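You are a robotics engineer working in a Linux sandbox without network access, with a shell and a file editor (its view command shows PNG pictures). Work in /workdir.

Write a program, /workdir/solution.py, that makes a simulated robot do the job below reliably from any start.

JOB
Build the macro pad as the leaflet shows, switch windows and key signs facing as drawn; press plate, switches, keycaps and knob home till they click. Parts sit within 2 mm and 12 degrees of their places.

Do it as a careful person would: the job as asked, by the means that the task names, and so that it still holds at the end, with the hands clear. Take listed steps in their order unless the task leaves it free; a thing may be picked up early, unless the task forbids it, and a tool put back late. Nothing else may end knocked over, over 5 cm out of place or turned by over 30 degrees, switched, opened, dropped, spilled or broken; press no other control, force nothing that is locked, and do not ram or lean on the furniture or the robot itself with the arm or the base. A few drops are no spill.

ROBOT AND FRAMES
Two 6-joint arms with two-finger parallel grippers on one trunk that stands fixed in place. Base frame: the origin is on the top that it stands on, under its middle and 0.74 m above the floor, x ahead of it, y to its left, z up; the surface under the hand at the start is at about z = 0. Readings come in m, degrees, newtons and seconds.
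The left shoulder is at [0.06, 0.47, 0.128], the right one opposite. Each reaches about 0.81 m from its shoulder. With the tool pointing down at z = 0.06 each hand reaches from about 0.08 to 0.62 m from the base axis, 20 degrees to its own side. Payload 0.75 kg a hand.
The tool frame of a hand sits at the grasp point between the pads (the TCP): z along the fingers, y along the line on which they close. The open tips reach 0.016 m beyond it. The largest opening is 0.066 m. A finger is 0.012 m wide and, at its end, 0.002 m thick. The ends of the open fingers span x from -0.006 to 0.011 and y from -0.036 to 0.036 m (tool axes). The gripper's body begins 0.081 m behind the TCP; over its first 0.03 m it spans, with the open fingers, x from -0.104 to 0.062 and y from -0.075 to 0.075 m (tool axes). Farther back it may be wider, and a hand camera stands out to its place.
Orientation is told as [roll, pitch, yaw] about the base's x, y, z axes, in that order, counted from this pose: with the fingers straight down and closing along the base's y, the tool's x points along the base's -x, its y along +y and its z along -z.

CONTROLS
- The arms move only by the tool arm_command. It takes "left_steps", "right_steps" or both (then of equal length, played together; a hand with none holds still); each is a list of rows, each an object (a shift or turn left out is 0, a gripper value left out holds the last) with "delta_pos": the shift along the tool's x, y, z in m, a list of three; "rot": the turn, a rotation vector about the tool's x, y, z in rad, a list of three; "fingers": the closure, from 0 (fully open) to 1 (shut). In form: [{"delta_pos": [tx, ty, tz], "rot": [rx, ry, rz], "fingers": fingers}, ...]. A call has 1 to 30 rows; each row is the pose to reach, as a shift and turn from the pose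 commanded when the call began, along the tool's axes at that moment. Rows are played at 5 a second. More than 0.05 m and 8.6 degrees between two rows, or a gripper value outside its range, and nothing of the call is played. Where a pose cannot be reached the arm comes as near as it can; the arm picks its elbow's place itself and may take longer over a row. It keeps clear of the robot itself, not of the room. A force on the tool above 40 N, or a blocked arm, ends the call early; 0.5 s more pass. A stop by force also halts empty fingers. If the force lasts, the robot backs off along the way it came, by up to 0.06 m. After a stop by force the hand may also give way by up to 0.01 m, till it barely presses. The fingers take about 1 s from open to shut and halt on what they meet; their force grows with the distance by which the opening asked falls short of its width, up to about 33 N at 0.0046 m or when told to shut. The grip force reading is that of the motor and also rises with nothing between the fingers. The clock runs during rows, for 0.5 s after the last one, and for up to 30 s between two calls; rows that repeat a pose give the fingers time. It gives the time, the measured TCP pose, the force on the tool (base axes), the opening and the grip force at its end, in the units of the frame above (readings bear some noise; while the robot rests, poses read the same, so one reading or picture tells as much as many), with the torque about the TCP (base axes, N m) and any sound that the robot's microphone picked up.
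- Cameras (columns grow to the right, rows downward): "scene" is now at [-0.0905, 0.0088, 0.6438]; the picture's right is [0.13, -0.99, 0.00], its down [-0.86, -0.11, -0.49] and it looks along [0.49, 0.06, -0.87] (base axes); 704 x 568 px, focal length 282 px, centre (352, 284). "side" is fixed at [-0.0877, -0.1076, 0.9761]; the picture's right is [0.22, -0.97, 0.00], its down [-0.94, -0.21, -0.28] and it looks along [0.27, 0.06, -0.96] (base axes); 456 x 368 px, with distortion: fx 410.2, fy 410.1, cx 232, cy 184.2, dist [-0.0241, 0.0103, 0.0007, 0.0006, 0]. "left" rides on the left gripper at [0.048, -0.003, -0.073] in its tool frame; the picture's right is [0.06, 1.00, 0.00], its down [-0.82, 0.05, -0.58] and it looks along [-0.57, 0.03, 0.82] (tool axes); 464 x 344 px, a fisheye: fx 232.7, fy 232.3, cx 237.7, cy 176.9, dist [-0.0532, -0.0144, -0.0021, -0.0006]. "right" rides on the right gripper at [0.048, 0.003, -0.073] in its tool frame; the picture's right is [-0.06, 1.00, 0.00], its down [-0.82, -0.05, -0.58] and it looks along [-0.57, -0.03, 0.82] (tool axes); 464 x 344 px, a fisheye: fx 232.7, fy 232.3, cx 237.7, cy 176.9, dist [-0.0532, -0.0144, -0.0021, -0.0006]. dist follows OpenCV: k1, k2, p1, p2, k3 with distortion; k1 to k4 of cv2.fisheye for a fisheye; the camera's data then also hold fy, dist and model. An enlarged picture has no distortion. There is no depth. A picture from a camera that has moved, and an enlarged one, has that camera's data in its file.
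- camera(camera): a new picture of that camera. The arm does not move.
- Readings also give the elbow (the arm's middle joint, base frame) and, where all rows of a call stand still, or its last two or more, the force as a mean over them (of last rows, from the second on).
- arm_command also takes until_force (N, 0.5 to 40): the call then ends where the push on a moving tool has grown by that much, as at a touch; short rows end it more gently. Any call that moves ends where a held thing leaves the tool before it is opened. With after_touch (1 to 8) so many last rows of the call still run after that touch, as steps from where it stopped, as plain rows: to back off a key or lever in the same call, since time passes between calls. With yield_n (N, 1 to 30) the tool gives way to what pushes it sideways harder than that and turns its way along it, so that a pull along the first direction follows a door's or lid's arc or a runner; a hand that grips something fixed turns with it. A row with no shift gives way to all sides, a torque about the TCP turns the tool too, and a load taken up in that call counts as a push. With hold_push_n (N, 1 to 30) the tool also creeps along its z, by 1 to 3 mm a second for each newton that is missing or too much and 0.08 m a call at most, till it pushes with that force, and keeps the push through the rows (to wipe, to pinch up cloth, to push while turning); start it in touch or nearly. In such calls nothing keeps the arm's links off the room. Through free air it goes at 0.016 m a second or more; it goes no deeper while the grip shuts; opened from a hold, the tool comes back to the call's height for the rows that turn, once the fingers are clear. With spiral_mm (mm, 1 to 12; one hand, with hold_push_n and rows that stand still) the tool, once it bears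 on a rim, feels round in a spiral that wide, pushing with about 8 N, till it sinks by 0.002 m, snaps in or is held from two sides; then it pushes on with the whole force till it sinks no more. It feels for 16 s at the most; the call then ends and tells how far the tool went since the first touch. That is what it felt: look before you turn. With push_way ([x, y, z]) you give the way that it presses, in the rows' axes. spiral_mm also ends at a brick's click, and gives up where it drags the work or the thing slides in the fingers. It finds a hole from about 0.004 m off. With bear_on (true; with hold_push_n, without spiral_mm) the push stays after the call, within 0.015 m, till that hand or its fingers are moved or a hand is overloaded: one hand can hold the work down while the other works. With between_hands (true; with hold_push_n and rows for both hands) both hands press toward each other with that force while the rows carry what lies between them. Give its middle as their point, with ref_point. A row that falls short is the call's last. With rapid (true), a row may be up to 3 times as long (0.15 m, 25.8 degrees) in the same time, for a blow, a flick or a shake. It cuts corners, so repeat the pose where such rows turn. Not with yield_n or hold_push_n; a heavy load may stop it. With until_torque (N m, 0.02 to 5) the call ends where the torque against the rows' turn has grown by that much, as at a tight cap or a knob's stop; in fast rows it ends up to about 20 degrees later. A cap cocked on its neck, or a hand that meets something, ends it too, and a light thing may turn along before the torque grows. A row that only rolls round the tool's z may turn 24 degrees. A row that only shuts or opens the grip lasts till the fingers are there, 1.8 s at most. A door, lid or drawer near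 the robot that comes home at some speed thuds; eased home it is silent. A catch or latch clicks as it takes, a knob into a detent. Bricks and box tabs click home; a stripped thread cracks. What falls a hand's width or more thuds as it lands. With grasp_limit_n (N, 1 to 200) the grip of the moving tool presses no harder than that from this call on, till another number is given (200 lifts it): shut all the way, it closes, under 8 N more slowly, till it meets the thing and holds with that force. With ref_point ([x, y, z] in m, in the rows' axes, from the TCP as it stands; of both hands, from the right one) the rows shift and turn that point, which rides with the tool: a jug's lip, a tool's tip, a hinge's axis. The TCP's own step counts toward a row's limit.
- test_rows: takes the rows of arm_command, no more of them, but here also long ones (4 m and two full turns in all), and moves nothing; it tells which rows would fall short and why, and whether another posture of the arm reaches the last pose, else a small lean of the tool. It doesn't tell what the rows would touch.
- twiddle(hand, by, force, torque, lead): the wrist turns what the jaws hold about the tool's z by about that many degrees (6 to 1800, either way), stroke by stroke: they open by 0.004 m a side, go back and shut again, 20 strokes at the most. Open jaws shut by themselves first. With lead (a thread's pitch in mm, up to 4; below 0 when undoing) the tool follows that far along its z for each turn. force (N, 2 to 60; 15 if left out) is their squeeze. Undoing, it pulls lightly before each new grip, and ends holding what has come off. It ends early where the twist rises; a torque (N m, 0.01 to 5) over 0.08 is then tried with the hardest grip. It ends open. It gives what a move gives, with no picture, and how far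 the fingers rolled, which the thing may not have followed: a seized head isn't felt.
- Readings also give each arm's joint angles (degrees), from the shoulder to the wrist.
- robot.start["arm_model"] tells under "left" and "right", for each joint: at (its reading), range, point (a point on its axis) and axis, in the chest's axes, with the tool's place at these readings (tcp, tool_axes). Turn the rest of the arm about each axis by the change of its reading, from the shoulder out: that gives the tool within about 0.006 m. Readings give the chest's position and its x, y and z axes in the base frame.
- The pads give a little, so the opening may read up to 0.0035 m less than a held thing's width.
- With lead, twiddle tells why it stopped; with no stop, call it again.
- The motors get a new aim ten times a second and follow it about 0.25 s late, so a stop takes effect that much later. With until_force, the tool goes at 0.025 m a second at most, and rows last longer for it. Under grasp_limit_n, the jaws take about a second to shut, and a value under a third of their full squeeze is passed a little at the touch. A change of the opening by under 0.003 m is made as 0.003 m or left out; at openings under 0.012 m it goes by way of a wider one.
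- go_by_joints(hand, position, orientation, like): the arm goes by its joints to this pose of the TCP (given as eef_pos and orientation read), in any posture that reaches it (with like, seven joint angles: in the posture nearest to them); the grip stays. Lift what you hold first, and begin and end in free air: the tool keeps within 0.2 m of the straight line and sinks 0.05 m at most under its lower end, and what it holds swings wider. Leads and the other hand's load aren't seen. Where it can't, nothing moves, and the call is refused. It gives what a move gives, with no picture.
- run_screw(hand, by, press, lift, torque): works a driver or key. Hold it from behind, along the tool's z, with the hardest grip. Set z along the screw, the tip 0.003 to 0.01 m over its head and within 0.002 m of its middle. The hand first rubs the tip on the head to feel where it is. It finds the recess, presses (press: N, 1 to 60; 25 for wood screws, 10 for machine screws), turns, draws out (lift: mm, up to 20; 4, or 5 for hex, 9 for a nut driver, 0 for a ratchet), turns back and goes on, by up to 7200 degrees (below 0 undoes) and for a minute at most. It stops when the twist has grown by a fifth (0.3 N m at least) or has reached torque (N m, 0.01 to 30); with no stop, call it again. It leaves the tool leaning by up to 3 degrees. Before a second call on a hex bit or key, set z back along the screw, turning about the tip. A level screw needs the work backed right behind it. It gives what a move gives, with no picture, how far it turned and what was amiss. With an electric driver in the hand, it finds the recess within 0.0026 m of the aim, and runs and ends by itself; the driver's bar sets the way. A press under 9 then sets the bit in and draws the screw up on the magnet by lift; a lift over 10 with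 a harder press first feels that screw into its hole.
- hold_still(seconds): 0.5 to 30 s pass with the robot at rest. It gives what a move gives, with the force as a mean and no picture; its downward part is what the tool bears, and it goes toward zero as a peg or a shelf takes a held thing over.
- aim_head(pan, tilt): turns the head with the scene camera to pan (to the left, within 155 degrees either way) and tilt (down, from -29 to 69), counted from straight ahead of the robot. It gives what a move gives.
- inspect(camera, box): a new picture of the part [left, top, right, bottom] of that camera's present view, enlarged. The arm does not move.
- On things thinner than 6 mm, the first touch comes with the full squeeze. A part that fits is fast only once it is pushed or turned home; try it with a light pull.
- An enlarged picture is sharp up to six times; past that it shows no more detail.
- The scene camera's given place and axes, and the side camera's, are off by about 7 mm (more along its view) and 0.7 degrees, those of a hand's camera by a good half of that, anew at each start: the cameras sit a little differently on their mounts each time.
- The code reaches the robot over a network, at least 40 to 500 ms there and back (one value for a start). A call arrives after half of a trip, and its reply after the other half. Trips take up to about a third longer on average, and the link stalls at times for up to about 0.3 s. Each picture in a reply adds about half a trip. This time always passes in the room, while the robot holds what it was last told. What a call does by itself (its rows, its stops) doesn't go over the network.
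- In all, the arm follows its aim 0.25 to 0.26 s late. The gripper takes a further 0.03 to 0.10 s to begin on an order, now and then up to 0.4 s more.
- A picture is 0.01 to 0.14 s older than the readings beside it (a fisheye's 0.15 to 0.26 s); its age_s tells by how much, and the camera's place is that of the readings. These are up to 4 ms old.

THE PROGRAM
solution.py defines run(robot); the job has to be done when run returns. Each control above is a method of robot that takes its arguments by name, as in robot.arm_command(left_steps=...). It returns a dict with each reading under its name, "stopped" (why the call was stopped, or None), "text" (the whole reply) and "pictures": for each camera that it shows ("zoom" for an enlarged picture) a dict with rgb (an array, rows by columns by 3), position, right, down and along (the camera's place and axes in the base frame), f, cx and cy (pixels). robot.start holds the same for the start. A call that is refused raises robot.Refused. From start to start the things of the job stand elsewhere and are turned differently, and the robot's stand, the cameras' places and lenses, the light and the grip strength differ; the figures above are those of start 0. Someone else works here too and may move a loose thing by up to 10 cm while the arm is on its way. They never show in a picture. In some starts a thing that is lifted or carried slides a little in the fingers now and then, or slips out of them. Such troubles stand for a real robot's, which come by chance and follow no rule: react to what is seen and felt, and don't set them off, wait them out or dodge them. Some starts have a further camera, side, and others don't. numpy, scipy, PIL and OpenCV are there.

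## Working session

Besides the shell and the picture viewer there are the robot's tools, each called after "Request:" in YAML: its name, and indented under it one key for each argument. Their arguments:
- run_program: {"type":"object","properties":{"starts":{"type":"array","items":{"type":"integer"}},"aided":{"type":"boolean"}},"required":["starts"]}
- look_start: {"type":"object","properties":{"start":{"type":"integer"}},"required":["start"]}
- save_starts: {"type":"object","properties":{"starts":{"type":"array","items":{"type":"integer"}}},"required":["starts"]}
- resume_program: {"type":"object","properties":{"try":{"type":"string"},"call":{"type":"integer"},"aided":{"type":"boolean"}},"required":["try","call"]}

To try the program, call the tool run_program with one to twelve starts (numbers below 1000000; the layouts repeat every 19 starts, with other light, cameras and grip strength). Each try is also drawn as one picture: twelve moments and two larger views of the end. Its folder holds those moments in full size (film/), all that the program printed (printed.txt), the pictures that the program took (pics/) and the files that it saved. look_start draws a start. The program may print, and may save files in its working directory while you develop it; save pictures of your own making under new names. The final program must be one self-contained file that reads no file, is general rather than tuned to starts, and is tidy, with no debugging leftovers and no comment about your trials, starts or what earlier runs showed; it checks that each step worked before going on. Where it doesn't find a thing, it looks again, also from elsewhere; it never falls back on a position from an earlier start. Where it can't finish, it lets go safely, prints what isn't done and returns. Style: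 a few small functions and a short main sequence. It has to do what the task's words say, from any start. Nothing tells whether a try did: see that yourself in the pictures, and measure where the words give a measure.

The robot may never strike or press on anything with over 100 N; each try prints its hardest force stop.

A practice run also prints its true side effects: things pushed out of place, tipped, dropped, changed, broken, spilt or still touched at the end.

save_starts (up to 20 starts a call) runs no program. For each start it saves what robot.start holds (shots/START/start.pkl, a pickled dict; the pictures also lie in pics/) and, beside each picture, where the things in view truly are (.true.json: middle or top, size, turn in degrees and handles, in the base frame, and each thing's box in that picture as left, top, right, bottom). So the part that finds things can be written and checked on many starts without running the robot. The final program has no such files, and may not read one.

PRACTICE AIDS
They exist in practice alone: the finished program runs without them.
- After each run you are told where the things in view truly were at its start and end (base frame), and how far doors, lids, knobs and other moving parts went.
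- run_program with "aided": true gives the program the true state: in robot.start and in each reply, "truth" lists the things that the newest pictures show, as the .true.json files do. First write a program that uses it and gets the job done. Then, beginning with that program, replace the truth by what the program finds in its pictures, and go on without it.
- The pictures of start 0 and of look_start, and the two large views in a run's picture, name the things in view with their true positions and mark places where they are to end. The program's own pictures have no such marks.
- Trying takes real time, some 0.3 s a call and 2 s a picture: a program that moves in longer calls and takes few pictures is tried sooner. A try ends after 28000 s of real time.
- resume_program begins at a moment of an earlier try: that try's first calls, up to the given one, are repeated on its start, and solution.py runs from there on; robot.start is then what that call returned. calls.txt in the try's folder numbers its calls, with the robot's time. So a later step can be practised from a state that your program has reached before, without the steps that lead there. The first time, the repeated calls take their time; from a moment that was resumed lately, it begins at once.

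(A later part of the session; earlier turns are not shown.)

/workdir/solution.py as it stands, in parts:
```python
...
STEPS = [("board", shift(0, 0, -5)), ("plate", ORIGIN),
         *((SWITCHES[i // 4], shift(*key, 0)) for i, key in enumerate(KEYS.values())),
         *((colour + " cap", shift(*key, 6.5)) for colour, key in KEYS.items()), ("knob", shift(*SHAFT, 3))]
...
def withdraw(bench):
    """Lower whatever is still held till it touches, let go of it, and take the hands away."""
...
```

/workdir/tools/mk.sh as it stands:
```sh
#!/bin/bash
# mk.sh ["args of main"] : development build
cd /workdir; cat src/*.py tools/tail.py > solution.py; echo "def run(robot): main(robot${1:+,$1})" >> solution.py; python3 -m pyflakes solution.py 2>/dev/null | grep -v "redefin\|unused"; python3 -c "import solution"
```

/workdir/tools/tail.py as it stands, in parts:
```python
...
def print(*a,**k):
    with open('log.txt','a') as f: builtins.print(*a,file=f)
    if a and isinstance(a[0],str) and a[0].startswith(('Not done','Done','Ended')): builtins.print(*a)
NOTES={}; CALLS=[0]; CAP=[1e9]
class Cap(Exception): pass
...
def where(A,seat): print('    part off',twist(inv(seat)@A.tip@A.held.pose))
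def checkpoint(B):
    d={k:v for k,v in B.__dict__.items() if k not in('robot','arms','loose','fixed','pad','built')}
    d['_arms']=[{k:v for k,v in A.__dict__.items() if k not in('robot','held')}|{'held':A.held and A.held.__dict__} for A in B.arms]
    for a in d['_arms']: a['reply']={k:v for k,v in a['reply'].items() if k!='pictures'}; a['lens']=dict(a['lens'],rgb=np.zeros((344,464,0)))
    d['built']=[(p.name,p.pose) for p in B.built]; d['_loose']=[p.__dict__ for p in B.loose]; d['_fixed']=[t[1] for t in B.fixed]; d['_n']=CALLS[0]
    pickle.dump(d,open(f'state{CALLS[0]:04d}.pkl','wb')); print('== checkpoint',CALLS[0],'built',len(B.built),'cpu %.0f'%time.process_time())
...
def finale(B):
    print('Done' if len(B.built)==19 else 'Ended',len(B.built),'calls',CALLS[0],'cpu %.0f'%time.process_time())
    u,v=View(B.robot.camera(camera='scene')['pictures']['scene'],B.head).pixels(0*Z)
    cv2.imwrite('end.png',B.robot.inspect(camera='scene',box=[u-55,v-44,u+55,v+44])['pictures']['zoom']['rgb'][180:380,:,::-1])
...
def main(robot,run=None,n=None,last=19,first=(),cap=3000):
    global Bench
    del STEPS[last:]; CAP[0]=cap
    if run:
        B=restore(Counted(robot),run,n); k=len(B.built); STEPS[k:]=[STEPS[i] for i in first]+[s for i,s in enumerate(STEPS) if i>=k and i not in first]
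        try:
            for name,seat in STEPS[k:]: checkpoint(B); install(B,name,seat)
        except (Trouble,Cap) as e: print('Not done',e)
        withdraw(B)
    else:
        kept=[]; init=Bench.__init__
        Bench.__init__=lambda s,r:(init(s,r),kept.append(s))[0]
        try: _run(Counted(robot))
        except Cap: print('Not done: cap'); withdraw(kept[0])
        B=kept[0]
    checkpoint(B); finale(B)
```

Request:
run_program:
  starts: [19,20,21,22,24,25,28,29,31,33,34,35]

```text
start 19: the program crashed; ended at 7 s after 12 calls; force stops 0; side effects: none; picture: runs/032_start19/film.png
truly, at the start (base frame, m): green circuit board middle [0.156, 0.258, 0.023], turned 112.0 degrees; brass switch plate middle [0.3, 0.195, 0.018], turned -90.0 degrees; red pad switch middle [0.388, 0.081, 0.007], turned 179.0 degrees; red pad switch middle [0.304, -0.082, 0.019], turned -60.0 degrees; red pad switch middle [0.329, -0.151, 0.018], turned -150.0 degrees; red pad switch middle [0.386, -0.21, 0.008], turned 122.0 degrees; blue pad switch middle [0.362, -0.088, 0.019], turned 176.0 degrees; blue pad switch middle [0.28, -0.199, 0.018], turned 88.0 degrees; blue pad switch middle [0.362, -0.201, 0.019], turned -164.0 degrees; blue pad switch middle [0.299, -0.26, 0.021], turned -90.0 degrees; white pad keycap middle [0.226, -0.226, 0.016], turned -61.0 degrees; green pad keycap middle [0.074, -0.126, 0.006], turned -41.0 degrees; teal pad keycap middle [0.235, -0.331, 0.006], turned -178.0 degrees; purple pad keycap middle [0.106, -0.231, 0.006], turned -118.0 degrees; red pad keycap middle [0.199, -0.332, 0.006], turned -97.0 degrees; yellow pad keycap middle [0.118, -0.025, 0.006], turned -68.0 degrees
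truly, at the end (base frame, m): green circuit board middle [0.156, 0.258, 0.023], turned 112.0 degrees; brass switch plate middle [0.3, 0.195, 0.018], turned -90.0 degrees; red pad switch middle [0.388, 0.081, 0.007], turned 179.0 degrees; red pad switch middle [0.304, -0.082, 0.019], turned -60.0 degrees; red pad switch middle [0.329, -0.151, 0.018], turned -150.0 degrees; red pad switch middle [0.386, -0.21, 0.008], turned 122.0 degrees; blue pad switch middle [0.362, -0.088, 0.019], turned 176.0 degrees; blue pad switch middle [0.28, -0.199, 0.018], turned 88.0 degrees; blue pad switch middle [0.362, -0.201, 0.019], turned -164.0 degrees; blue pad switch middle [0.299, -0.26, 0.021], turned -90.0 degrees; white pad keycap middle [0.226, -0.226, 0.016], turned -61.0 degrees; green pad keycap middle [0.074, -0.126, 0.006], turned -41.0 degrees; teal pad keycap middle [0.235, -0.331, 0.006], turned -178.0 degrees; purple pad keycap middle [0.106, -0.231, 0.006], turned -118.0 degrees; red pad keycap middle [0.199, -0.332, 0.006], turned -97.0 degrees; yellow pad keycap middle [0.118, -0.025, 0.006], turned -68.0 degrees
Traceback (most recent call last):
  File "solution.py", line 1392, in run
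    def run(robot): main(robot,last=2,cap=420)
                    ~~~~^^^^^^^^^^^^^^^^^^^^^^
  File "solution.py", line 1388, in main
    try: _run(Counted(robot))
         ~~~~^^^^^^^^^^^^^^^^
  File "solution.py", line 1297, in run
    bench.find_case()
    ~~~~~~~~~~~~~~~^^
  File "solution.py", line 889, in find_case
    self.survey(picture)
    ~~~~~~~~~~~^^^^^^^^^
  File "solution.py", line 939, in survey
    for part in plan.small_parts([name for name in self.wanted if name in SMALL], self.ground):
                ~~~~~~~~~~~~~~~~^^^^^^^^^^^^^^^^^^^^^^^^^^^^^^^^^^^^^^^^^^^^^^^^^^^^^^^^^^^^^^
  File "solution.py", line 565, in small_parts
    if part.score > SURE:
       ^^^^^^^^^^
AttributeError: 'NoneType' object has no attribute 'score'

start 20: the program crashed; ended at 9 s after 12 calls; force stops 0; side effects: none; picture: runs/032_start20/film.png
truly, at the start (base frame, m): green circuit board middle [0.178, 0.251, 0.02], turned -161.0 degrees; brass switch plate middle [0.35, 0.245, 0.018], turned -90.0 degrees; red pad switch middle [0.361, 0.052, 0.019], turned -53.0 degrees; red pad switch middle [0.434, 0.133, 0.009], turned -47.0 degrees; red pad switch middle [0.41, -0.068, 0.019], turned -98.0 degrees; red pad switch middle [0.405, -0.308, 0.008], turned 7.0 degrees; blue pad switch middle [0.41, -0.105, 0.019], turned 162.0 degrees; blue pad switch middle [0.334, -0.063, 0.019], turned 62.0 degrees; blue pad switch middle [0.378, -0.043, 0.019], turned 152.0 degrees; blue pad switch middle [0.321, -0.172, 0.017], turned -10.0 degrees; white pad keycap middle [0.222, 0.097, 0.016], turned -90.0 degrees; green pad keycap middle [0.17, -0.143, 0.006], turned -78.0 degrees; teal pad keycap middle [0.162, -0.286, 0.006], turned -145.0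 degrees; purple pad keycap middle [0.122, -0.094, 0.006], turned -178.0 degrees; red pad keycap middle [0.301, -0.298, 0.006], turned -131.0 degrees; yellow pad keycap middle [0.21, -0.19, 0.016], turned -159.0 degrees
truly, at the end (base frame, m): green circuit board middle [0.178, 0.251, 0.02], turned -161.0 degrees; brass switch plate middle [0.35, 0.245, 0.018], turned -90.0 degrees; red pad switch middle [0.361, 0.052, 0.019], turned -53.0 degrees; red pad switch middle [0.434, 0.133, 0.009], turned -47.0 degrees; red pad switch middle [0.41, -0.068, 0.019], turned -98.0 degrees; red pad switch middle [0.405, -0.308, 0.008], turned 7.0 degrees; blue pad switch middle [0.41, -0.105, 0.019], turned 162.0 degrees; blue pad switch middle [0.334, -0.063, 0.019], turned 62.0 degrees; blue pad switch middle [0.378, -0.043, 0.019], turned 152.0 degrees; blue pad switch middle [0.321, -0.172, 0.017], turned -10.0 degrees; white pad keycap middle [0.222, 0.097, 0.016], turned -90.0 degrees; green pad keycap middle [0.17, -0.143, 0.006], turned -78.0 degrees; teal pad keycap middle [0.162, -0.286, 0.006], turned -145.0 degrees; purple pad keycap middle [0.122, -0.094, 0.006], turned -178.0 degrees; red pad keycap middle [0.301, -0.298, 0.006], turned -131.0 degrees; yellow pad keycap middle [0.21, -0.19, 0.016], turned -159.0 degrees
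Traceback (most recent call last):
  File "solution.py", line 1392, in run
    def run(robot): main(robot,last=2,cap=420)
                    ~~~~^^^^^^^^^^^^^^^^^^^^^^
  File "solution.py", line 1388, in main
    try: _run(Counted(robot))
         ~~~~^^^^^^^^^^^^^^^^
  File "solution.py", line 1297, in run
    bench.find_case()
    ~~~~~~~~~~~~~~~^^
  File "solution.py", line 889, in find_case
    self.survey(picture)
    ~~~~~~~~~~~^^^^^^^^^
  File "solution.py", line 939, in survey
    for part in plan.small_parts([name for name in self.wanted if name in SMALL], self.ground):
                ~~~~~~~~~~~~~~~~^^^^^^^^^^^^^^^^^^^^^^^^^^^^^^^^^^^^^^^^^^^^^^^^^^^^^^^^^^^^^^
  File "solution.py", line 565, in small_parts
    if part.score > SURE:
       ^^^^^^^^^^
AttributeError: 'NoneType' object has no attribute 'score'

start 21: the program crashed; ended at 9 s after 12 calls; force stops 0; side effects: none; picture: runs/032_start21/film.png
truly, at the start (base frame, m): green circuit board middle [0.178, 0.259, 0.021], turned -19.0 degrees; brass switch plate middle [0.3, 0.245, 0.018], turned -90.0 degrees; red pad switch middle [0.38, -0.129, 0.007], turned 3.0 degrees; red pad switch middle [0.385, 0.094, 0.009], turned -67.0 degrees; red pad switch middle [0.315, -0.131, 0.019], turned -15.0 degrees; red pad switch middle [0.289, -0.263, 0.008], turned -4.0 degrees; blue pad switch middle [0.343, 0.142, 0.019], turned 77.0 degrees; blue pad switch middle [0.387, -0.145, 0.008], turned 93.0 degrees; blue pad switch middle [0.356, 0.053, 0.019], turned 79.0 degrees; blue pad switch middle [0.417, -0.205, 0.007], turned 45.0 degrees; white pad keycap middle [0.042, -0.083, 0.006], turned -83.0 degrees; green pad keycap middle [0.143, -0.143, 0.016], turned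 158.0 degrees; teal pad keycap middle [0.22, -0.294, 0.006], turned 84.0 degrees; purple pad keycap middle [0.179, 0.022, 0.016], turned -100.0 degrees; red pad keycap middle [0.108, -0.239, 0.006], turned -170.0 degrees; yellow pad keycap middle [0.063, -0.143, 0.006], turned 59.0 degrees
truly, at the end (base frame, m): green circuit board middle [0.178, 0.259, 0.021], turned -19.0 degrees; brass switch plate middle [0.3, 0.245, 0.018], turned -90.0 degrees; red pad switch middle [0.38, -0.129, 0.007], turned 3.0 degrees; red pad switch middle [0.385, 0.094, 0.009], turned -67.0 degrees; red pad switch middle [0.315, -0.131, 0.019], turned -15.0 degrees; red pad switch middle [0.289, -0.263, 0.008], turned -4.0 degrees; blue pad switch middle [0.343, 0.142, 0.019], turned 77.0 degrees; blue pad switch middle [0.387, -0.145, 0.008], turned 93.0 degrees; blue pad switch middle [0.356, 0.053, 0.019], turned 79.0 degrees; blue pad switch middle [0.417, -0.205, 0.007], turned 45.0 degrees; white pad keycap middle [0.042, -0.083, 0.006], turned -83.0 degrees; green pad keycap middle [0.143, -0.143, 0.016], turned 158.0 degrees; teal pad keycap middle [0.22, -0.294, 0.006], turned 84.0 degrees; purple pad keycap middle [0.179, 0.022, 0.016], turned -100.0 degrees; red pad keycap middle [0.108, -0.239, 0.006], turned -170.0 degrees; yellow pad keycap middle [0.063, -0.143, 0.006], turned 59.0 degrees
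Traceback (most recent call last):
  File "solution.py", line 1392, in run
    def run(robot): main(robot,last=2,cap=420)
                    ~~~~^^^^^^^^^^^^^^^^^^^^^^
  File "solution.py", line 1388, in main
    try: _run(Counted(robot))
         ~~~~^^^^^^^^^^^^^^^^
  File "solution.py", line 1297, in run
    bench.find_case()
    ~~~~~~~~~~~~~~~^^
  File "solution.py", line 889, in find_case
    self.survey(picture)
    ~~~~~~~~~~~^^^^^^^^^
  File "solution.py", line 939, in survey
    for part in plan.small_parts([name for name in self.wanted if name in SMALL], self.ground):
                ~~~~~~~~~~~~~~~~^^^^^^^^^^^^^^^^^^^^^^^^^^^^^^^^^^^^^^^^^^^^^^^^^^^^^^^^^^^^^^
  File "solution.py", line 565, in small_parts
    if part.score > SURE:
       ^^^^^^^^^^
AttributeError: 'NoneType' object has no attribute 'score'

start 22: the program crashed; ended at 8 s after 12 calls; force stops 0; side effects: none; picture: runs/032_start22/film.png
truly, at the start (base frame, m): green circuit board middle [0.145, 0.184, 0.021], turned -174.0 degrees; brass switch plate middle [0.3, 0.195, 0.018], turned -90.0 degrees; red pad switch middle [0.383, 0.008, 0.009], turned 61.0 degrees; red pad switch middle [0.364, -0.111, 0.019], turned -164.0 degrees; red pad switch middle [0.417, -0.157, 0.008], turned 151.0 degrees; red pad switch middle [0.38, -0.292, 0.009], turned 179.0 degrees; blue pad switch middle [0.316, -0.13, 0.019], turned -90.0 degrees; blue pad switch middle [0.331, 0.036, 0.019], turned 50.0 degrees; blue pad switch middle [0.316, -0.039, 0.019], turned 141.0 degrees; blue pad switch middle [0.268, -0.235, 0.019], turned 2.0 degrees; white pad keycap middle [0.145, -0.162, 0.016], turned -19.0 degrees; green pad keycap middle [0.225, -0.185, 0.016],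 turned -153.0 degrees; teal pad keycap middle [0.107, -0.267, 0.006], turned -90.0 degrees; purple pad keycap middle [0.109, -0.115, 0.006], turned -135.0 degrees; red pad keycap middle [0.224, -0.258, 0.016], turned 144.0 degrees; yellow pad keycap middle [-0.005, -0.074, 0.006], turned 40.0 degrees
truly, at the end (base frame, m): green circuit board middle [0.145, 0.184, 0.021], turned -174.0 degrees; brass switch plate middle [0.3, 0.195, 0.018], turned -90.0 degrees; red pad switch middle [0.383, 0.008, 0.009], turned 61.0 degrees; red pad switch middle [0.364, -0.111, 0.019], turned -164.0 degrees; red pad switch middle [0.417, -0.157, 0.008], turned 151.0 degrees; red pad switch middle [0.38, -0.292, 0.009], turned 179.0 degrees; blue pad switch middle [0.316, -0.13, 0.019], turned -90.0 degrees; blue pad switch middle [0.331, 0.036, 0.019], turned 50.0 degrees; blue pad switch middle [0.316, -0.039, 0.019], turned 141.0 degrees; blue pad switch middle [0.268, -0.235, 0.019], turned 2.0 degrees; white pad keycap middle [0.145, -0.162, 0.016], turned -19.0 degrees; green pad keycap middle [0.225, -0.185, 0.016], turned -153.0 degrees; teal pad keycap middle [0.107, -0.267, 0.006], turned -90.0 degrees; purple pad keycap middle [0.109, -0.115, 0.006], turned -135.0 degrees; red pad keycap middle [0.224, -0.258, 0.016], turned 144.0 degrees; yellow pad keycap middle [-0.005, -0.074, 0.006], turned 40.0 degrees
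Traceback (most recent call last):
  File "solution.py", line 1392, in run
    def run(robot): main(robot,last=2,cap=420)
                    ~~~~^^^^^^^^^^^^^^^^^^^^^^
  File "solution.py", line 1388, in main
    try: _run(Counted(robot))
         ~~~~^^^^^^^^^^^^^^^^
  File "solution.py", line 1297, in run
    bench.find_case()
    ~~~~~~~~~~~~~~~^^
  File "solution.py", line 889, in find_case
    self.survey(picture)
    ~~~~~~~~~~~^^^^^^^^^
  File "solution.py", line 939, in survey
    for part in plan.small_parts([name for name in self.wanted if name in SMALL], self.ground):
                ~~~~~~~~~~~~~~~~^^^^^^^^^^^^^^^^^^^^^^^^^^^^^^^^^^^^^^^^^^^^^^^^^^^^^^^^^^^^^^
  File "solution.py", line 565, in small_parts
    if part.score > SURE:
       ^^^^^^^^^^
AttributeError: 'NoneType' object has no attribute 'score'

start 24: the program crashed; ended at 12 s after 12 calls; force stops 0; side effects: none; picture: runs/032_start24/film.png
truly, at the start (base frame, m): green circuit board middle [0.159, 0.21, 0.016], turned -76.0 degrees; brass switch plate middle [0.35, 0.195, 0.018], turned -90.0 degrees; red pad switch middle [0.412, -0.053, 0.019], turned -25.0 degrees; red pad switch middle [0.374, -0.061, 0.019], turned -97.0 degrees; red pad switch middle [0.377, 0.091, 0.019], turned 64.0 degrees; red pad switch middle [0.323, -0.141, 0.019], turned -54.0 degrees; blue pad switch middle [0.437, -0.114, 0.008], turned -18.0 degrees; blue pad switch middle [0.361, -0.093, 0.019], turned -107.0 degrees; blue pad switch middle [0.434, 0.096, 0.007], turned -128.0 degrees; blue pad switch middle [0.335, -0.226, 0.018], turned -122.0 degrees; white pad keycap middle [0.212, -0.102, 0.016], turned -57.0 degrees; green pad keycap middle [0.181, -0.185, 0.01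], turned 1.0 degrees; teal pad keycap middle [0.235, -0.348, 0.006], turned 19.0 degrees; purple pad keycap middle [0.054, -0.112, 0.006], turned 95.0 degrees; red pad keycap middle [0.143, -0.277, 0.006], turned -35.0 degrees; yellow pad keycap middle [0.202, 0.009, 0.016], turned 81.0 degrees
truly, at the end (base frame, m): green circuit board middle [0.159, 0.21, 0.016], turned -76.0 degrees; brass switch plate middle [0.35, 0.195, 0.018], turned -90.0 degrees; red pad switch middle [0.412, -0.053, 0.019], turned -25.0 degrees; red pad switch middle [0.374, -0.061, 0.019], turned -97.0 degrees; red pad switch middle [0.377, 0.091, 0.019], turned 64.0 degrees; red pad switch middle [0.323, -0.141, 0.019], turned -54.0 degrees; blue pad switch middle [0.437, -0.114, 0.008], turned -18.0 degrees; blue pad switch middle [0.361, -0.093, 0.019], turned -107.0 degrees; blue pad switch middle [0.434, 0.096, 0.007], turned -128.0 degrees; blue pad switch middle [0.335, -0.226, 0.018], turned -122.0 degrees; white pad keycap middle [0.212, -0.102, 0.016], turned -57.0 degrees; green pad keycap middle [0.181, -0.185, 0.01], turned 1.0 degrees; teal pad keycap middle [0.235, -0.348, 0.006], turned 19.0 degrees; purple pad keycap middle [0.054, -0.112, 0.006], turned 95.0 degrees; red pad keycap middle [0.143, -0.277, 0.006], turned -35.0 degrees; yellow pad keycap middle [0.202, 0.009, 0.016], turned 81.0 degrees
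Traceback (most recent call last):
  File "solution.py", line 1392, in run
    def run(robot): main(robot,last=2,cap=420)
                    ~~~~^^^^^^^^^^^^^^^^^^^^^^
  File "solution.py", line 1388, in main
    try: _run(Counted(robot))
         ~~~~^^^^^^^^^^^^^^^^
  File "solution.py", line 1297, in run
    bench.find_case()
    ~~~~~~~~~~~~~~~^^
  File "solution.py", line 889, in find_case
    self.survey(picture)
    ~~~~~~~~~~~^^^^^^^^^
  File "solution.py", line 939, in survey
    for part in plan.small_parts([name for name in self.wanted if name in SMALL], self.ground):
                ~~~~~~~~~~~~~~~~^^^^^^^^^^^^^^^^^^^^^^^^^^^^^^^^^^^^^^^^^^^^^^^^^^^^^^^^^^^^^^
  File "solution.py", line 565, in small_parts
    if part.score > SURE:
       ^^^^^^^^^^
AttributeError: 'NoneType' object has no attribute 'score'

start 25: the program crashed; ended at 10 s after 12 calls; force stops 0; side effects: none; picture: runs/032_start25/film.png
truly, at the start (base frame, m): green circuit board middle [0.257, 0.332, 0.028], turned 22.0 degrees; brass switch plate middle [0.35, 0.295, 0.018], turned -90.0 degrees; red pad switch middle [0.329, -0.03, 0.019], turned -108.0 degrees; red pad switch middle [0.431, 0.114, 0.008], turned -82.0 degrees; red pad switch middle [0.393, -0.116, 0.021], turned -90.0 degrees; red pad switch middle [0.456, -0.144, 0.008], turned -113.0 degrees; blue pad switch middle [0.356, 0.032, 0.019], turned 47.0 degrees; blue pad switch middle [0.349, -0.072, 0.021], turned -90.0 degrees; blue pad switch middle [0.396, -0.003, 0.019], turned -72.0 degrees; blue pad switch middle [0.305, -0.111, 0.019], turned 123.0 degrees; white pad keycap middle [0.115, -0.141, 0.006], turned 136.0 degrees; green pad keycap middle [0.24, -0.061, 0.016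], turned -1.0 degrees; teal pad keycap middle [0.172, -0.221, 0.006], turned 174.0 degrees; purple pad keycap middle [0.212, 0.048, 0.016], turned -92.0 degrees; red pad keycap middle [0.267, -0.219, 0.006], turned 180.0 degrees; yellow pad keycap middle [0.209, 0.17, 0.016], turned 6.0 degrees
truly, at the end (base frame, m): green circuit board middle [0.257, 0.332, 0.028], turned 22.0 degrees; brass switch plate middle [0.35, 0.295, 0.018], turned -90.0 degrees; red pad switch middle [0.329, -0.03, 0.019], turned -108.0 degrees; red pad switch middle [0.431, 0.114, 0.008], turned -82.0 degrees; red pad switch middle [0.393, -0.116, 0.021], turned -90.0 degrees; red pad switch middle [0.456, -0.144, 0.008], turned -113.0 degrees; blue pad switch middle [0.356, 0.032, 0.019], turned 47.0 degrees; blue pad switch middle [0.349, -0.072, 0.021], turned -90.0 degrees; blue pad switch middle [0.396, -0.003, 0.019], turned -72.0 degrees; blue pad switch middle [0.305, -0.111, 0.019], turned 123.0 degrees; white pad keycap middle [0.115, -0.141, 0.006], turned 136.0 degrees; green pad keycap middle [0.24, -0.061, 0.016], turned -1.0 degrees; teal pad keycap middle [0.172, -0.221, 0.006], turned 174.0 degrees; purple pad keycap middle [0.212, 0.048, 0.016], turned -92.0 degrees; red pad keycap middle [0.267, -0.219, 0.006], turned 180.0 degrees; yellow pad keycap middle [0.209, 0.17, 0.016], turned 6.0 degrees
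Traceback (most recent call last):
  File "solution.py", line 1392, in run
    def run(robot): main(robot,last=2,cap=420)
                    ~~~~^^^^^^^^^^^^^^^^^^^^^^
  File "solution.py", line 1388, in main
    try: _run(Counted(robot))
         ~~~~^^^^^^^^^^^^^^^^
  File "solution.py", line 1297, in run
    bench.find_case()
    ~~~~~~~~~~~~~~~^^
  File "solution.py", line 889, in find_case
    self.survey(picture)
    ~~~~~~~~~~~^^^^^^^^^
  File "solution.py", line 939, in survey
    for part in plan.small_parts([name for name in self.wanted if name in SMALL], self.ground):
                ~~~~~~~~~~~~~~~~^^^^^^^^^^^^^^^^^^^^^^^^^^^^^^^^^^^^^^^^^^^^^^^^^^^^^^^^^^^^^^
  File "solution.py", line 565, in small_parts
    if part.score > SURE:
       ^^^^^^^^^^
AttributeError: 'NoneType' object has no attribute 'score'

start 28: the program crashed; ended at 8 s after 12 calls; force stops 0; side effects: none; picture: runs/032_start28/film.png
truly, at the start (base frame, m): green circuit board middle [0.205, -0.003, 0.021], turned -94.0 degrees; brass switch plate middle [0.35, 0.245, 0.018], turned -90.0 degrees; red pad switch middle [0.456, -0.071, 0.007], turned 84.0 degrees; red pad switch middle [0.328, -0.071, 0.018], turned 85.0 degrees; red pad switch middle [0.437, 0.0, 0.009], turned 175.0 degrees; red pad switch middle [0.418, -0.227, 0.019], turned -10.0 degrees; blue pad switch middle [0.432, 0.213, 0.009], turned 122.0 degrees; blue pad switch middle [0.344, -0.03, 0.019], turned 147.0 degrees; blue pad switch middle [0.415, 0.054, 0.019], turned 72.0 degrees; blue pad switch middle [0.306, -0.061, 0.019], turned -173.0 degrees; white pad keycap middle [0.138, -0.077, 0.006], turned 79.0 degrees; green pad keycap middle [0.232, -0.12, 0.016], turned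 36.0 degrees; teal pad keycap middle [0.237, -0.21, 0.016], turned 0.0 degrees; purple pad keycap middle [0.261, -0.081, 0.016], turned -177.0 degrees; red pad keycap middle [0.249, -0.251, 0.01], turned -177.0 degrees; yellow pad keycap middle [0.191, -0.103, 0.016], turned 147.0 degrees
truly, at the end (base frame, m): green circuit board middle [0.205, -0.003, 0.021], turned -94.0 degrees; brass switch plate middle [0.35, 0.245, 0.018], turned -90.0 degrees; red pad switch middle [0.456, -0.071, 0.007], turned 84.0 degrees; red pad switch middle [0.328, -0.071, 0.018], turned 85.0 degrees; red pad switch middle [0.437, 0.0, 0.009], turned 175.0 degrees; red pad switch middle [0.418, -0.227, 0.019], turned -10.0 degrees; blue pad switch middle [0.432, 0.213, 0.009], turned 122.0 degrees; blue pad switch middle [0.344, -0.03, 0.019], turned 147.0 degrees; blue pad switch middle [0.415, 0.054, 0.019], turned 72.0 degrees; blue pad switch middle [0.306, -0.061, 0.019], turned -173.0 degrees; white pad keycap middle [0.138, -0.077, 0.006], turned 79.0 degrees; green pad keycap middle [0.232, -0.12, 0.016], turned 36.0 degrees; teal pad keycap middle [0.237, -0.21, 0.016], turned 0.0 degrees; purple pad keycap middle [0.261, -0.081, 0.016], turned -177.0 degrees; red pad keycap middle [0.249, -0.251, 0.01], turned -177.0 degrees; yellow pad keycap middle [0.191, -0.103, 0.016], turned 147.0 degrees
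Traceback (most recent call last):
  File "solution.py", line 1392, in run
    def run(robot): main(robot,last=2,cap=420)
                    ~~~~^^^^^^^^^^^^^^^^^^^^^^
  File "solution.py", line 1388, in main
    try: _run(Counted(robot))
         ~~~~^^^^^^^^^^^^^^^^
  File "solution.py", line 1297, in run
    bench.find_case()
    ~~~~~~~~~~~~~~~^^
  File "solution.py", line 889, in find_case
    self.survey(picture)
    ~~~~~~~~~~~^^^^^^^^^
  File "solution.py", line 939, in survey
    for part in plan.small_parts([name for name in self.wanted if name in SMALL], self.ground):
                ~~~~~~~~~~~~~~~~^^^^^^^^^^^^^^^^^^^^^^^^^^^^^^^^^^^^^^^^^^^^^^^^^^^^^^^^^^^^^^
  File "solution.py", line 565, in small_parts
    if part.score > SURE:
       ^^^^^^^^^^
AttributeError: 'NoneType' object has no attribute 'score'

start 29: the program crashed; ended at 10 s after 12 calls; force stops 0; side effects: none; picture: runs/032_start29/film.png
truly, at the start (base frame, m): green circuit board middle [0.157, 0.252, 0.021], turned -144.0 degrees; brass switch plate middle [0.3, 0.195, 0.018], turned -90.0 degrees; red pad switch middle [0.347, 0.061, 0.019], turned 79.0 degrees; red pad switch middle [0.309, -0.019, 0.019], turned -131.0 degrees; red pad switch middle [0.386, -0.216, 0.009], turned 150.0 degrees; red pad switch middle [0.392, -0.286, 0.008], turned -4.0 degrees; blue pad switch middle [0.307, -0.073, 0.019], turned 91.0 degrees; blue pad switch middle [0.313, -0.135, 0.019], turned -130.0 degrees; blue pad switch middle [0.34, -0.094, 0.019], turned -9.0 degrees; blue pad switch middle [0.272, -0.336, 0.008], turned -95.0 degrees; white pad keycap middle [0.104, -0.178, 0.006], turned 50.0 degrees; green pad keycap middle [0.093, -0.066, 0.006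], turned 123.0 degrees; teal pad keycap middle [0.066, -0.284, 0.006], turned -177.0 degrees; purple pad keycap middle [0.155, 0.019, 0.016], turned -171.0 degrees; red pad keycap middle [0.187, -0.289, 0.016], turned 121.0 degrees; yellow pad keycap middle [0.212, -0.229, 0.016], turned -42.0 degrees
truly, at the end (base frame, m): green circuit board middle [0.157, 0.252, 0.021], turned -144.0 degrees; brass switch plate middle [0.3, 0.195, 0.018], turned -90.0 degrees; red pad switch middle [0.347, 0.061, 0.019], turned 79.0 degrees; red pad switch middle [0.309, -0.019, 0.019], turned -131.0 degrees; red pad switch middle [0.386, -0.216, 0.009], turned 150.0 degrees; red pad switch middle [0.392, -0.286, 0.008], turned -4.0 degrees; blue pad switch middle [0.307, -0.073, 0.019], turned 91.0 degrees; blue pad switch middle [0.313, -0.135, 0.019], turned -130.0 degrees; blue pad switch middle [0.34, -0.094, 0.019], turned -9.0 degrees; blue pad switch middle [0.272, -0.336, 0.008], turned -95.0 degrees; white pad keycap middle [0.104, -0.178, 0.006], turned 50.0 degrees; green pad keycap middle [0.093, -0.066, 0.006], turned 123.0 degrees; teal pad keycap middle [0.066, -0.284, 0.006], turned -177.0 degrees; purple pad keycap middle [0.155, 0.019, 0.016], turned -171.0 degrees; red pad keycap middle [0.187, -0.289, 0.016], turned 121.0 degrees; yellow pad keycap middle [0.212, -0.229, 0.016], turned -42.0 degrees
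Traceback (most recent call last):
  File "solution.py", line 1392, in run
    def run(robot): main(robot,last=2,cap=420)
                    ~~~~^^^^^^^^^^^^^^^^^^^^^^
  File "solution.py", line 1388, in main
    try: _run(Counted(robot))
         ~~~~^^^^^^^^^^^^^^^^
  File "solution.py", line 1297, in run
    bench.find_case()
    ~~~~~~~~~~~~~~~^^
  File "solution.py", line 889, in find_case
    self.survey(picture)
    ~~~~~~~~~~~^^^^^^^^^
  File "solution.py", line 939, in survey
    for part in plan.small_parts([name for name in self.wanted if name in SMALL], self.ground):
                ~~~~~~~~~~~~~~~~^^^^^^^^^^^^^^^^^^^^^^^^^^^^^^^^^^^^^^^^^^^^^^^^^^^^^^^^^^^^^^
  File "solution.py", line 565, in small_parts
    if part.score > SURE:
       ^^^^^^^^^^
AttributeError: 'NoneType' object has no attribute 'score'

start 31: the program crashed; ended at 9 s after 12 calls; force stops 0; side effects: none; picture: runs/032_start31/film.png
truly, at the start (base frame, m): green circuit board middle [0.202, 0.242, 0.021], turned 116.0 degrees; brass switch plate middle [0.35, 0.195, 0.018], turned -90.0 degrees; red pad switch middle [0.438, 0.092, 0.007], turned 3.0 degrees; red pad switch middle [0.417, -0.055, 0.019], turned -17.0 degrees; red pad switch middle [0.349, 0.037, 0.019], turned -155.0 degrees; red pad switch middle [0.455, -0.287, 0.007], turned -178.0 degrees; blue pad switch middle [0.357, -0.064, 0.019], turned 139.0 degrees; blue pad switch middle [0.344, -0.03, 0.019], turned -114.0 degrees; blue pad switch middle [0.435, 0.034, 0.009], turned -173.0 degrees; blue pad switch middle [0.361, -0.285, 0.019], turned -33.0 degrees; white pad keycap middle [0.228, -0.124, 0.016], turned 88.0 degrees; green pad keycap middle [0.214, -0.029, 0.016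], turned -61.0 degrees; teal pad keycap middle [0.142, -0.325, 0.006], turned -120.0 degrees; purple pad keycap middle [0.203, 0.131, 0.016], turned -44.0 degrees; red pad keycap middle [0.183, -0.277, 0.012], turned -42.0 degrees; yellow pad keycap middle [0.192, -0.196, 0.016], turned 122.0 degrees
truly, at the end (base frame, m): green circuit board middle [0.202, 0.242, 0.021], turned 116.0 degrees; brass switch plate middle [0.35, 0.195, 0.018], turned -90.0 degrees; red pad switch middle [0.438, 0.092, 0.007], turned 3.0 degrees; red pad switch middle [0.417, -0.055, 0.019], turned -17.0 degrees; red pad switch middle [0.349, 0.037, 0.019], turned -155.0 degrees; red pad switch middle [0.455, -0.287, 0.007], turned -178.0 degrees; blue pad switch middle [0.357, -0.064, 0.019], turned 139.0 degrees; blue pad switch middle [0.344, -0.03, 0.019], turned -114.0 degrees; blue pad switch middle [0.435, 0.034, 0.009], turned -173.0 degrees; blue pad switch middle [0.361, -0.285, 0.019], turned -33.0 degrees; white pad keycap middle [0.228, -0.124, 0.016], turned 88.0 degrees; green pad keycap middle [0.214, -0.029, 0.016], turned -61.0 degrees; teal pad keycap middle [0.142, -0.325, 0.006], turned -120.0 degrees; purple pad keycap middle [0.203, 0.131, 0.016], turned -44.0 degrees; red pad keycap middle [0.183, -0.277, 0.012], turned -42.0 degrees; yellow pad keycap middle [0.192, -0.196, 0.016], turned 122.0 degrees
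Traceback (most recent call last):
  File "solution.py", line 1392, in run
    def run(robot): main(robot,last=2,cap=420)
                    ~~~~^^^^^^^^^^^^^^^^^^^^^^
  File "solution.py", line 1388, in main
    try: _run(Counted(robot))
         ~~~~^^^^^^^^^^^^^^^^
  File "solution.py", line 1297, in run
    bench.find_case()
    ~~~~~~~~~~~~~~~^^
  File "solution.py", line 889, in find_case
    self.survey(picture)
    ~~~~~~~~~~~^^^^^^^^^
  File "solution.py", line 939, in survey
    for part in plan.small_parts([name for name in self.wanted if name in SMALL], self.ground):
                ~~~~~~~~~~~~~~~~^^^^^^^^^^^^^^^^^^^^^^^^^^^^^^^^^^^^^^^^^^^^^^^^^^^^^^^^^^^^^^
  File "solution.py", line 565, in small_parts
    if part.score > SURE:
       ^^^^^^^^^^
AttributeError: 'NoneType' object has no attribute 'score'

start 33: the program crashed; ended at 10 s after 19 calls; force stops 0; side effects: none; picture: runs/032_start33/film.png
truly, at the start (base frame, m): green circuit board middle [0.188, 0.169, 0.021], turned 108.0 degrees; brass switch plate middle [0.35, 0.245, 0.018], turned -90.0 degrees; red pad switch middle [0.36, -0.03, 0.019], turned -6.0 degrees; red pad switch middle [0.412, -0.095, 0.019], turned -17.0 degrees; red pad switch middle [0.354, 0.006, 0.019], turned 100.0 degrees; red pad switch middle [0.413, -0.18, 0.019], turned 92.0 degrees; blue pad switch middle [0.402, 0.085, 0.019], turned 41.0 degrees; blue pad switch middle [0.453, -0.156, 0.007], turned 150.0 degrees; blue pad switch middle [0.432, -0.001, 0.009], turned -79.0 degrees; blue pad switch middle [0.295, -0.28, 0.007], turned -54.0 degrees; white pad keycap middle [0.16, -0.02, 0.006], turned 6.0 degrees; green pad keycap middle [0.136, -0.153, 0.006], turned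 -89.0 degrees; teal pad keycap middle [0.136, -0.219, 0.006], turned -41.0 degrees; purple pad keycap middle [0.225, -0.165, 0.016], turned 159.0 degrees; red pad keycap middle [0.227, -0.281, 0.006], turned -52.0 degrees; yellow pad keycap middle [0.196, 0.006, 0.016], turned -33.0 degrees
truly, at the end (base frame, m): green circuit board middle [0.188, 0.169, 0.021], turned 108.0 degrees; brass switch plate middle [0.35, 0.245, 0.018], turned -90.0 degrees; red pad switch middle [0.36, -0.03, 0.019], turned -6.0 degrees; red pad switch middle [0.412, -0.095, 0.019], turned -17.0 degrees; red pad switch middle [0.354, 0.006, 0.019], turned 100.0 degrees; red pad switch middle [0.413, -0.18, 0.019], turned 92.0 degrees; blue pad switch middle [0.402, 0.085, 0.019], turned 41.0 degrees; blue pad switch middle [0.453, -0.156, 0.007], turned 150.0 degrees; blue pad switch middle [0.432, -0.001, 0.009], turned -79.0 degrees; blue pad switch middle [0.295, -0.28, 0.007], turned -54.0 degrees; white pad keycap middle [0.16, -0.02, 0.006], turned 6.0 degrees; green pad keycap middle [0.136, -0.153, 0.006], turned -89.0 degrees; teal pad keycap middle [0.136, -0.219, 0.006], turned -41.0 degrees; purple pad keycap middle [0.225, -0.165, 0.016], turned 159.0 degrees; red pad keycap middle [0.227, -0.281, 0.006], turned -52.0 degrees; yellow pad keycap middle [0.196, 0.006, 0.016], turned -33.0 degrees
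Traceback (most recent call last):
  File "solution.py", line 1392, in run
    def run(robot): main(robot,last=2,cap=420)
                    ~~~~^^^^^^^^^^^^^^^^^^^^^^
  File "solution.py", line 1388, in main
    try: _run(Counted(robot))
         ~~~~^^^^^^^^^^^^^^^^
  File "solution.py", line 1297, in run
    bench.find_case()
    ~~~~~~~~~~~~~~~^^
  File "solution.py", line 889, in find_case
    self.survey(picture)
    ~~~~~~~~~~~^^^^^^^^^
  File "solution.py", line 939, in survey
    for part in plan.small_parts([name for name in self.wanted if name in SMALL], self.ground):
                ~~~~~~~~~~~~~~~~^^^^^^^^^^^^^^^^^^^^^^^^^^^^^^^^^^^^^^^^^^^^^^^^^^^^^^^^^^^^^^
  File "solution.py", line 565, in small_parts
    if part.score > SURE:
       ^^^^^^^^^^
AttributeError: 'NoneType' object has no attribute 'score'

start 34: the program crashed; ended at 10 s after 12 calls; force stops 0; side effects: none; picture: runs/032_start34/film.png
truly, at the start (base frame, m): green circuit board middle [0.265, 0.229, 0.027], turned 51.0 degrees; brass switch plate middle [0.35, 0.195, 0.018], turned -90.0 degrees; red pad switch middle [0.388, 0.088, 0.019], turned -25.0 degrees; red pad switch middle [0.325, -0.181, 0.018], turned 99.0 degrees; red pad switch middle [0.45, -0.177, 0.008], turned -35.0 degrees; red pad switch middle [0.409, -0.253, 0.018], turned 152.0 degrees; blue pad switch middle [0.419, -0.096, 0.019], turned -65.0 degrees; blue pad switch middle [0.411, -0.063, 0.019], turned -21.0 degrees; blue pad switch middle [0.359, -0.059, 0.019], turned 78.0 degrees; blue pad switch middle [0.33, -0.228, 0.019], turned 44.0 degrees; white pad keycap middle [0.222, -0.062, 0.016], turned -82.0 degrees; green pad keycap middle [0.216, -0.105, 0.016],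 turned 52.0 degrees; teal pad keycap middle [0.206, -0.271, 0.016], turned 154.0 degrees; purple pad keycap middle [0.274, -0.2, 0.016], turned 94.0 degrees; red pad keycap middle [0.16, -0.316, 0.006], turned 72.0 degrees; yellow pad keycap middle [0.162, -0.113, 0.006], turned -143.0 degrees
truly, at the end (base frame, m): green circuit board middle [0.265, 0.229, 0.027], turned 51.0 degrees; brass switch plate middle [0.35, 0.195, 0.018], turned -90.0 degrees; red pad switch middle [0.388, 0.088, 0.019], turned -25.0 degrees; red pad switch middle [0.325, -0.181, 0.018], turned 99.0 degrees; red pad switch middle [0.45, -0.177, 0.008], turned -35.0 degrees; red pad switch middle [0.409, -0.253, 0.018], turned 152.0 degrees; blue pad switch middle [0.419, -0.096, 0.019], turned -65.0 degrees; blue pad switch middle [0.411, -0.063, 0.019], turned -21.0 degrees; blue pad switch middle [0.359, -0.059, 0.019], turned 78.0 degrees; blue pad switch middle [0.33, -0.228, 0.019], turned 44.0 degrees; white pad keycap middle [0.222, -0.062, 0.016], turned -82.0 degrees; green pad keycap middle [0.216, -0.105, 0.016], turned 52.0 degrees; teal pad keycap middle [0.206, -0.271, 0.016], turned 154.0 degrees; purple pad keycap middle [0.274, -0.2, 0.016], turned 94.0 degrees; red pad keycap middle [0.16, -0.316, 0.006], turned 72.0 degrees; yellow pad keycap middle [0.162, -0.113, 0.006], turned -143.0 degrees
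Traceback (most recent call last):
  File "solution.py", line 1392, in run
    def run(robot): main(robot,last=2,cap=420)
                    ~~~~^^^^^^^^^^^^^^^^^^^^^^
  File "solution.py", line 1388, in main
    try: _run(Counted(robot))
         ~~~~^^^^^^^^^^^^^^^^
  File "solution.py", line 1297, in run
    bench.find_case()
    ~~~~~~~~~~~~~~~^^
  File "solution.py", line 889, in find_case
    self.survey(picture)
    ~~~~~~~~~~~^^^^^^^^^
  File "solution.py", line 939, in survey
    for part in plan.small_parts([name for name in self.wanted if name in SMALL], self.ground):
                ~~~~~~~~~~~~~~~~^^^^^^^^^^^^^^^^^^^^^^^^^^^^^^^^^^^^^^^^^^^^^^^^^^^^^^^^^^^^^^
  File "solution.py", line 565, in small_parts
    if part.score > SURE:
       ^^^^^^^^^^
AttributeError: 'NoneType' object has no attribute 'score'

start 35: the program crashed; ended at 10 s after 12 calls; force stops 0; side effects: none; picture: runs/032_start35/film.png
truly, at the start (base frame, m): green circuit board middle [0.205, 0.267, 0.023], turned 35.0 degrees; brass switch plate middle [0.35, 0.245, 0.018], turned -90.0 degrees; red pad switch middle [0.344, 0.055, 0.019], turned -46.0 degrees; red pad switch middle [0.375, -0.162, 0.019], turned -57.0 degrees; red pad switch middle [0.348, 0.0, 0.019], turned 146.0 degrees; red pad switch middle [0.4, -0.295, 0.008], turned -112.0 degrees; blue pad switch middle [0.437, 0.049, 0.009], turned 49.0 degrees; blue pad switch middle [0.418, 0.092, 0.019], turned 24.0 degrees; blue pad switch middle [0.353, 0.101, 0.019], turned -180.0 degrees; blue pad switch middle [0.375, -0.207, 0.018], turned -94.0 degrees; white pad keycap middle [0.092, -0.112, 0.006], turned -166.0 degrees; green pad keycap middle [0.234, 0.044, 0.016], turned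 166.0 degrees; teal pad keycap middle [0.137, -0.245, 0.006], turned -121.0 degrees; purple pad keycap middle [0.204, 0.144, 0.016], turned 25.0 degrees; red pad keycap middle [0.219, -0.271, 0.006], turned -132.0 degrees; yellow pad keycap middle [0.211, -0.01, 0.016], turned -141.0 degrees
truly, at the end (base frame, m): green circuit board middle [0.205, 0.267, 0.023], turned 35.0 degrees; brass switch plate middle [0.35, 0.245, 0.018], turned -90.0 degrees; red pad switch middle [0.344, 0.055, 0.019], turned -46.0 degrees; red pad switch middle [0.375, -0.162, 0.019], turned -57.0 degrees; red pad switch middle [0.348, 0.0, 0.019], turned 146.0 degrees; red pad switch middle [0.4, -0.295, 0.008], turned -112.0 degrees; blue pad switch middle [0.437, 0.049, 0.009], turned 49.0 degrees; blue pad switch middle [0.418, 0.092, 0.019], turned 24.0 degrees; blue pad switch middle [0.353, 0.101, 0.019], turned -180.0 degrees; blue pad switch middle [0.375, -0.207, 0.018], turned -94.0 degrees; white pad keycap middle [0.092, -0.112, 0.006], turned -166.0 degrees; green pad keycap middle [0.234, 0.044, 0.016], turned 166.0 degrees; teal pad keycap middle [0.137, -0.245, 0.006], turned -121.0 degrees; purple pad keycap middle [0.204, 0.144, 0.016], turned 25.0 degrees; red pad keycap middle [0.219, -0.271, 0.006], turned -132.0 degrees; yellow pad keycap middle [0.211, -0.01, 0.016], turned -141.0 degrees
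Traceback (most recent call last):
  File "solution.py", line 1392, in run
    def run(robot): main(robot,last=2,cap=420)
                    ~~~~^^^^^^^^^^^^^^^^^^^^^^
  File "solution.py", line 1388, in main
    try: _run(Counted(robot))
         ~~~~^^^^^^^^^^^^^^^^
  File "solution.py", line 1297, in run
    bench.find_case()
    ~~~~~~~~~~~~~~~^^
  File "solution.py", line 889, in find_case
    self.survey(picture)
    ~~~~~~~~~~~^^^^^^^^^
  File "solution.py", line 939, in survey
    for part in plan.small_parts([name for name in self.wanted if name in SMALL], self.ground):
                ~~~~~~~~~~~~~~~~^^^^^^^^^^^^^^^^^^^^^^^^^^^^^^^^^^^^^^^^^^^^^^^^^^^^^^^^^^^^^^
  File "solution.py", line 565, in small_parts
    if part.score > SURE:
       ^^^^^^^^^^
AttributeError: 'NoneType' object has no attribute 'score'
```

```bash
cd /workdir; python3 - <<'E'
s=open('/workdir/tools/tail.py').read()
s=s.replace("    del STEPS[last:]; CAP[0]=cap\n","    CAP[:]=cap,last\n")
s=s.replace("CAP=[1e9]","CAP=[1e9,19]")
s=s.replace("def checkpoint(B):\n","def checkpoint(B):\n    if len(B.built)==CAP[1]<19: CAP[1]=19; raise Cap()\n")
s=s.replace("except Cap: print('Not done: cap'); withdraw(kept[0])","except Cap: withdraw(kept[0])")
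s=s.replace("    checkpoint(B); finale(B)","    CAP[:]=1e9,19; checkpoint(B); finale(B)")
open('/workdir/tools/tail.py','w').write(s)
E
tools/mk.sh "last=2,cap=420"; rm -rf runs/032_*; tail -22 solution.py
```

```text
def finale(B):
    print('Done' if len(B.built)==19 else 'Ended',len(B.built),'calls',CALLS[0],'cpu %.0f'%time.process_time())
    u,v=View(B.robot.camera(camera='scene')['pictures']['scene'],B.head).pixels(0*Z)
    cv2.imwrite('end.png',B.robot.inspect(camera='scene',box=[u-55,v-44,u+55,v+44])['pictures']['zoom']['rgb'][180:380,:,::-1])
_run=run
def main(robot,run=None,n=None,last=19,first=(),cap=3000):
    global Bench
    CAP[:]=cap,last
    if run:
        B=restore(Counted(robot),run,n); k=len(B.built); STEPS[k:]=[STEPS[i] for i in first]+[s for i,s in enumerate(STEPS) if i>=k and i not in first]
        try:
            for name,seat in STEPS[k:]: checkpoint(B); install(B,name,seat)
        except (Trouble,Cap) as e: print('Not done',e)
        withdraw(B)
    else:
        kept=[]; init=Bench.__init__
        Bench.__init__=lambda s,r:(init(s,r),kept.append(s))[0]
        try: _run(Counted(robot))
        except Cap: withdraw(kept[0])
        B=kept[0]
    CAP[:]=1e9,19; checkpoint(B); finale(B)
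def run(robot): main(robot,last=2,cap=420)
```

Request:
run_program:
  starts: [31]

```text
start 31: the program ran to its end; ended at 232 s after 135 calls; force stops 0; side effects: none; picture: runs/033_start31/film.png
truly, at the start (base frame, m): green circuit board middle [0.202, 0.242, 0.021], turned 116.0 degrees; brass switch plate middle [0.35, 0.195, 0.018], turned -90.0 degrees; red pad switch middle [0.438, 0.092, 0.007], turned 3.0 degrees; red pad switch middle [0.417, -0.055, 0.019], turned -17.0 degrees; red pad switch middle [0.349, 0.037, 0.019], turned -155.0 degrees; red pad switch middle [0.455, -0.287, 0.007], turned -178.0 degrees; blue pad switch middle [0.357, -0.064, 0.019], turned 139.0 degrees; blue pad switch middle [0.344, -0.03, 0.019], turned -114.0 degrees; blue pad switch middle [0.435, 0.034, 0.009], turned -173.0 degrees; blue pad switch middle [0.361, -0.285, 0.019], turned -33.0 degrees; white pad keycap middle [0.228, -0.124, 0.016], turned 88.0 degrees; green pad keycap middle [0.214, -0.029, 0.016], turned -61.0 degrees; teal pad keycap middle [0.142, -0.325, 0.006], turned -120.0 degrees; purple pad keycap middle [0.203, 0.131, 0.016], turned -44.0 degrees; red pad keycap middle [0.183, -0.277, 0.012], turned -42.0 degrees; yellow pad keycap middle [0.192, -0.196, 0.016], turned 122.0 degrees
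truly, at the end (base frame, m): green circuit board middle [0.29, 0.001, 0.033], turned -90.0 degrees; brass switch plate middle [0.29, 0.0, 0.028], turned -90.0 degrees; red pad switch middle [0.438, 0.092, 0.007], turned 3.0 degrees; red pad switch middle [0.417, -0.055, 0.019], turned -17.0 degrees; red pad switch middle [0.349, 0.037, 0.019], turned -155.0 degrees; red pad switch middle [0.455, -0.287, 0.007], turned -178.0 degrees; blue pad switch middle [0.357, -0.064, 0.019], turned 139.0 degrees; blue pad switch middle [0.344, -0.03, 0.019], turned -114.0 degrees; blue pad switch middle [0.435, 0.034, 0.009], turned -173.0 degrees; blue pad switch middle [0.361, -0.285, 0.019], turned -33.0 degrees; white pad keycap middle [0.228, -0.124, 0.016], turned 88.0 degrees; green pad keycap middle [0.214, -0.029, 0.016], turned -61.0 degrees; teal pad keycap middle [0.142, -0.325, 0.006], turned -120.0 degrees; purple pad keycap middle [0.203, 0.131, 0.016], turned -44.0 degrees; red pad keycap middle [0.183, -0.277, 0.012], turned -42.0 degrees; yellow pad keycap middle [0.192, -0.196, 0.016], turned 122.0 degrees
Ended 2 calls 133 cpu 99
```

```bash
cd /workdir; sed -n '/=== step 0/,$p' runs/033_start31/log.txt | cut -c1-150 | grep "pad\|reach\|spiral\|push\|part off\|press\|seated\|settled"; tools/mk.sh "cap=2600"
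```

```text
      settled 1 [-0.04  0.24  0.13 -0.1  -0.06  0.08]
    62 pad [ 1.02 -0.42  0.43  0.09] 0.82
      settled 9 [ 0.12 -0.03 -1.84 -0.04  0.04  0.43]
    84 reach tip [ 8.77 12.14  3.44] F [-1.9  1.7 -0.6] w 5.6 t 152 stopped in row 4 (left hand): F; the commanded pos
    part off [-0.54  0.69  0.45  0.12  0.07 -0.03]
    85 push tip [ 8.27 11.8   3.25] F [ 2.  -6.5 13. ] w 5.6 t 155 
    part off [-0.87  0.46 -0.1   0.89 -1.19 -0.05]
    89 pad [-0.   -0.37 -0.13 -0.13] 0.84
    89 seated [-0.75  0.03 -0.55  1.12 -0.62  0.09] off 1.9 0.80 clicks 0
      settled 1 [-0.07  0.11 -0.45  0.02 -0.17  0.09]
    111 pad [-0.89  0.29 -0.49  0.01] 0.77
      settled 1 [-0.07 -0.07  0.88  0.19  0.21 -0.19]
    117 reach tip [ 0.28 -0.21 -2.38] F [-2.2  3.   0.2] w 49.2 t 208 stopped in row 5 (left hand): F; the commanded pos
    part off [-0.36  0.11  2.36 -0.28  0.1   0.19]
    118 push tip [ 0.12 -0.33 -3.17] F [ 2.4 -4.7 13.9] w 49.2 t 211 
    part off [-0.64 -0.08  1.56  0.52 -1.35  0.06]
    122 pad [-0.63  0.1   0.01  0.15] 0.81
    122 seated [ 0.2   0.03  0.54 -0.15  0.48 -0.02] off 1.3 0.87 clicks 0
      settled 1 [ 0.01 -0.49  1.04 -0.14  0.2  -0.01]
    128 press 14 tip [-7.9   8.64  2.28] F [ 3.1 -3.9 15. ] w 0.0 t 224 
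    129 press 21 tip [-7.68  8.75  1.23] F [ 4.5 -8.3 22. ] w 0.0 t 226 
```

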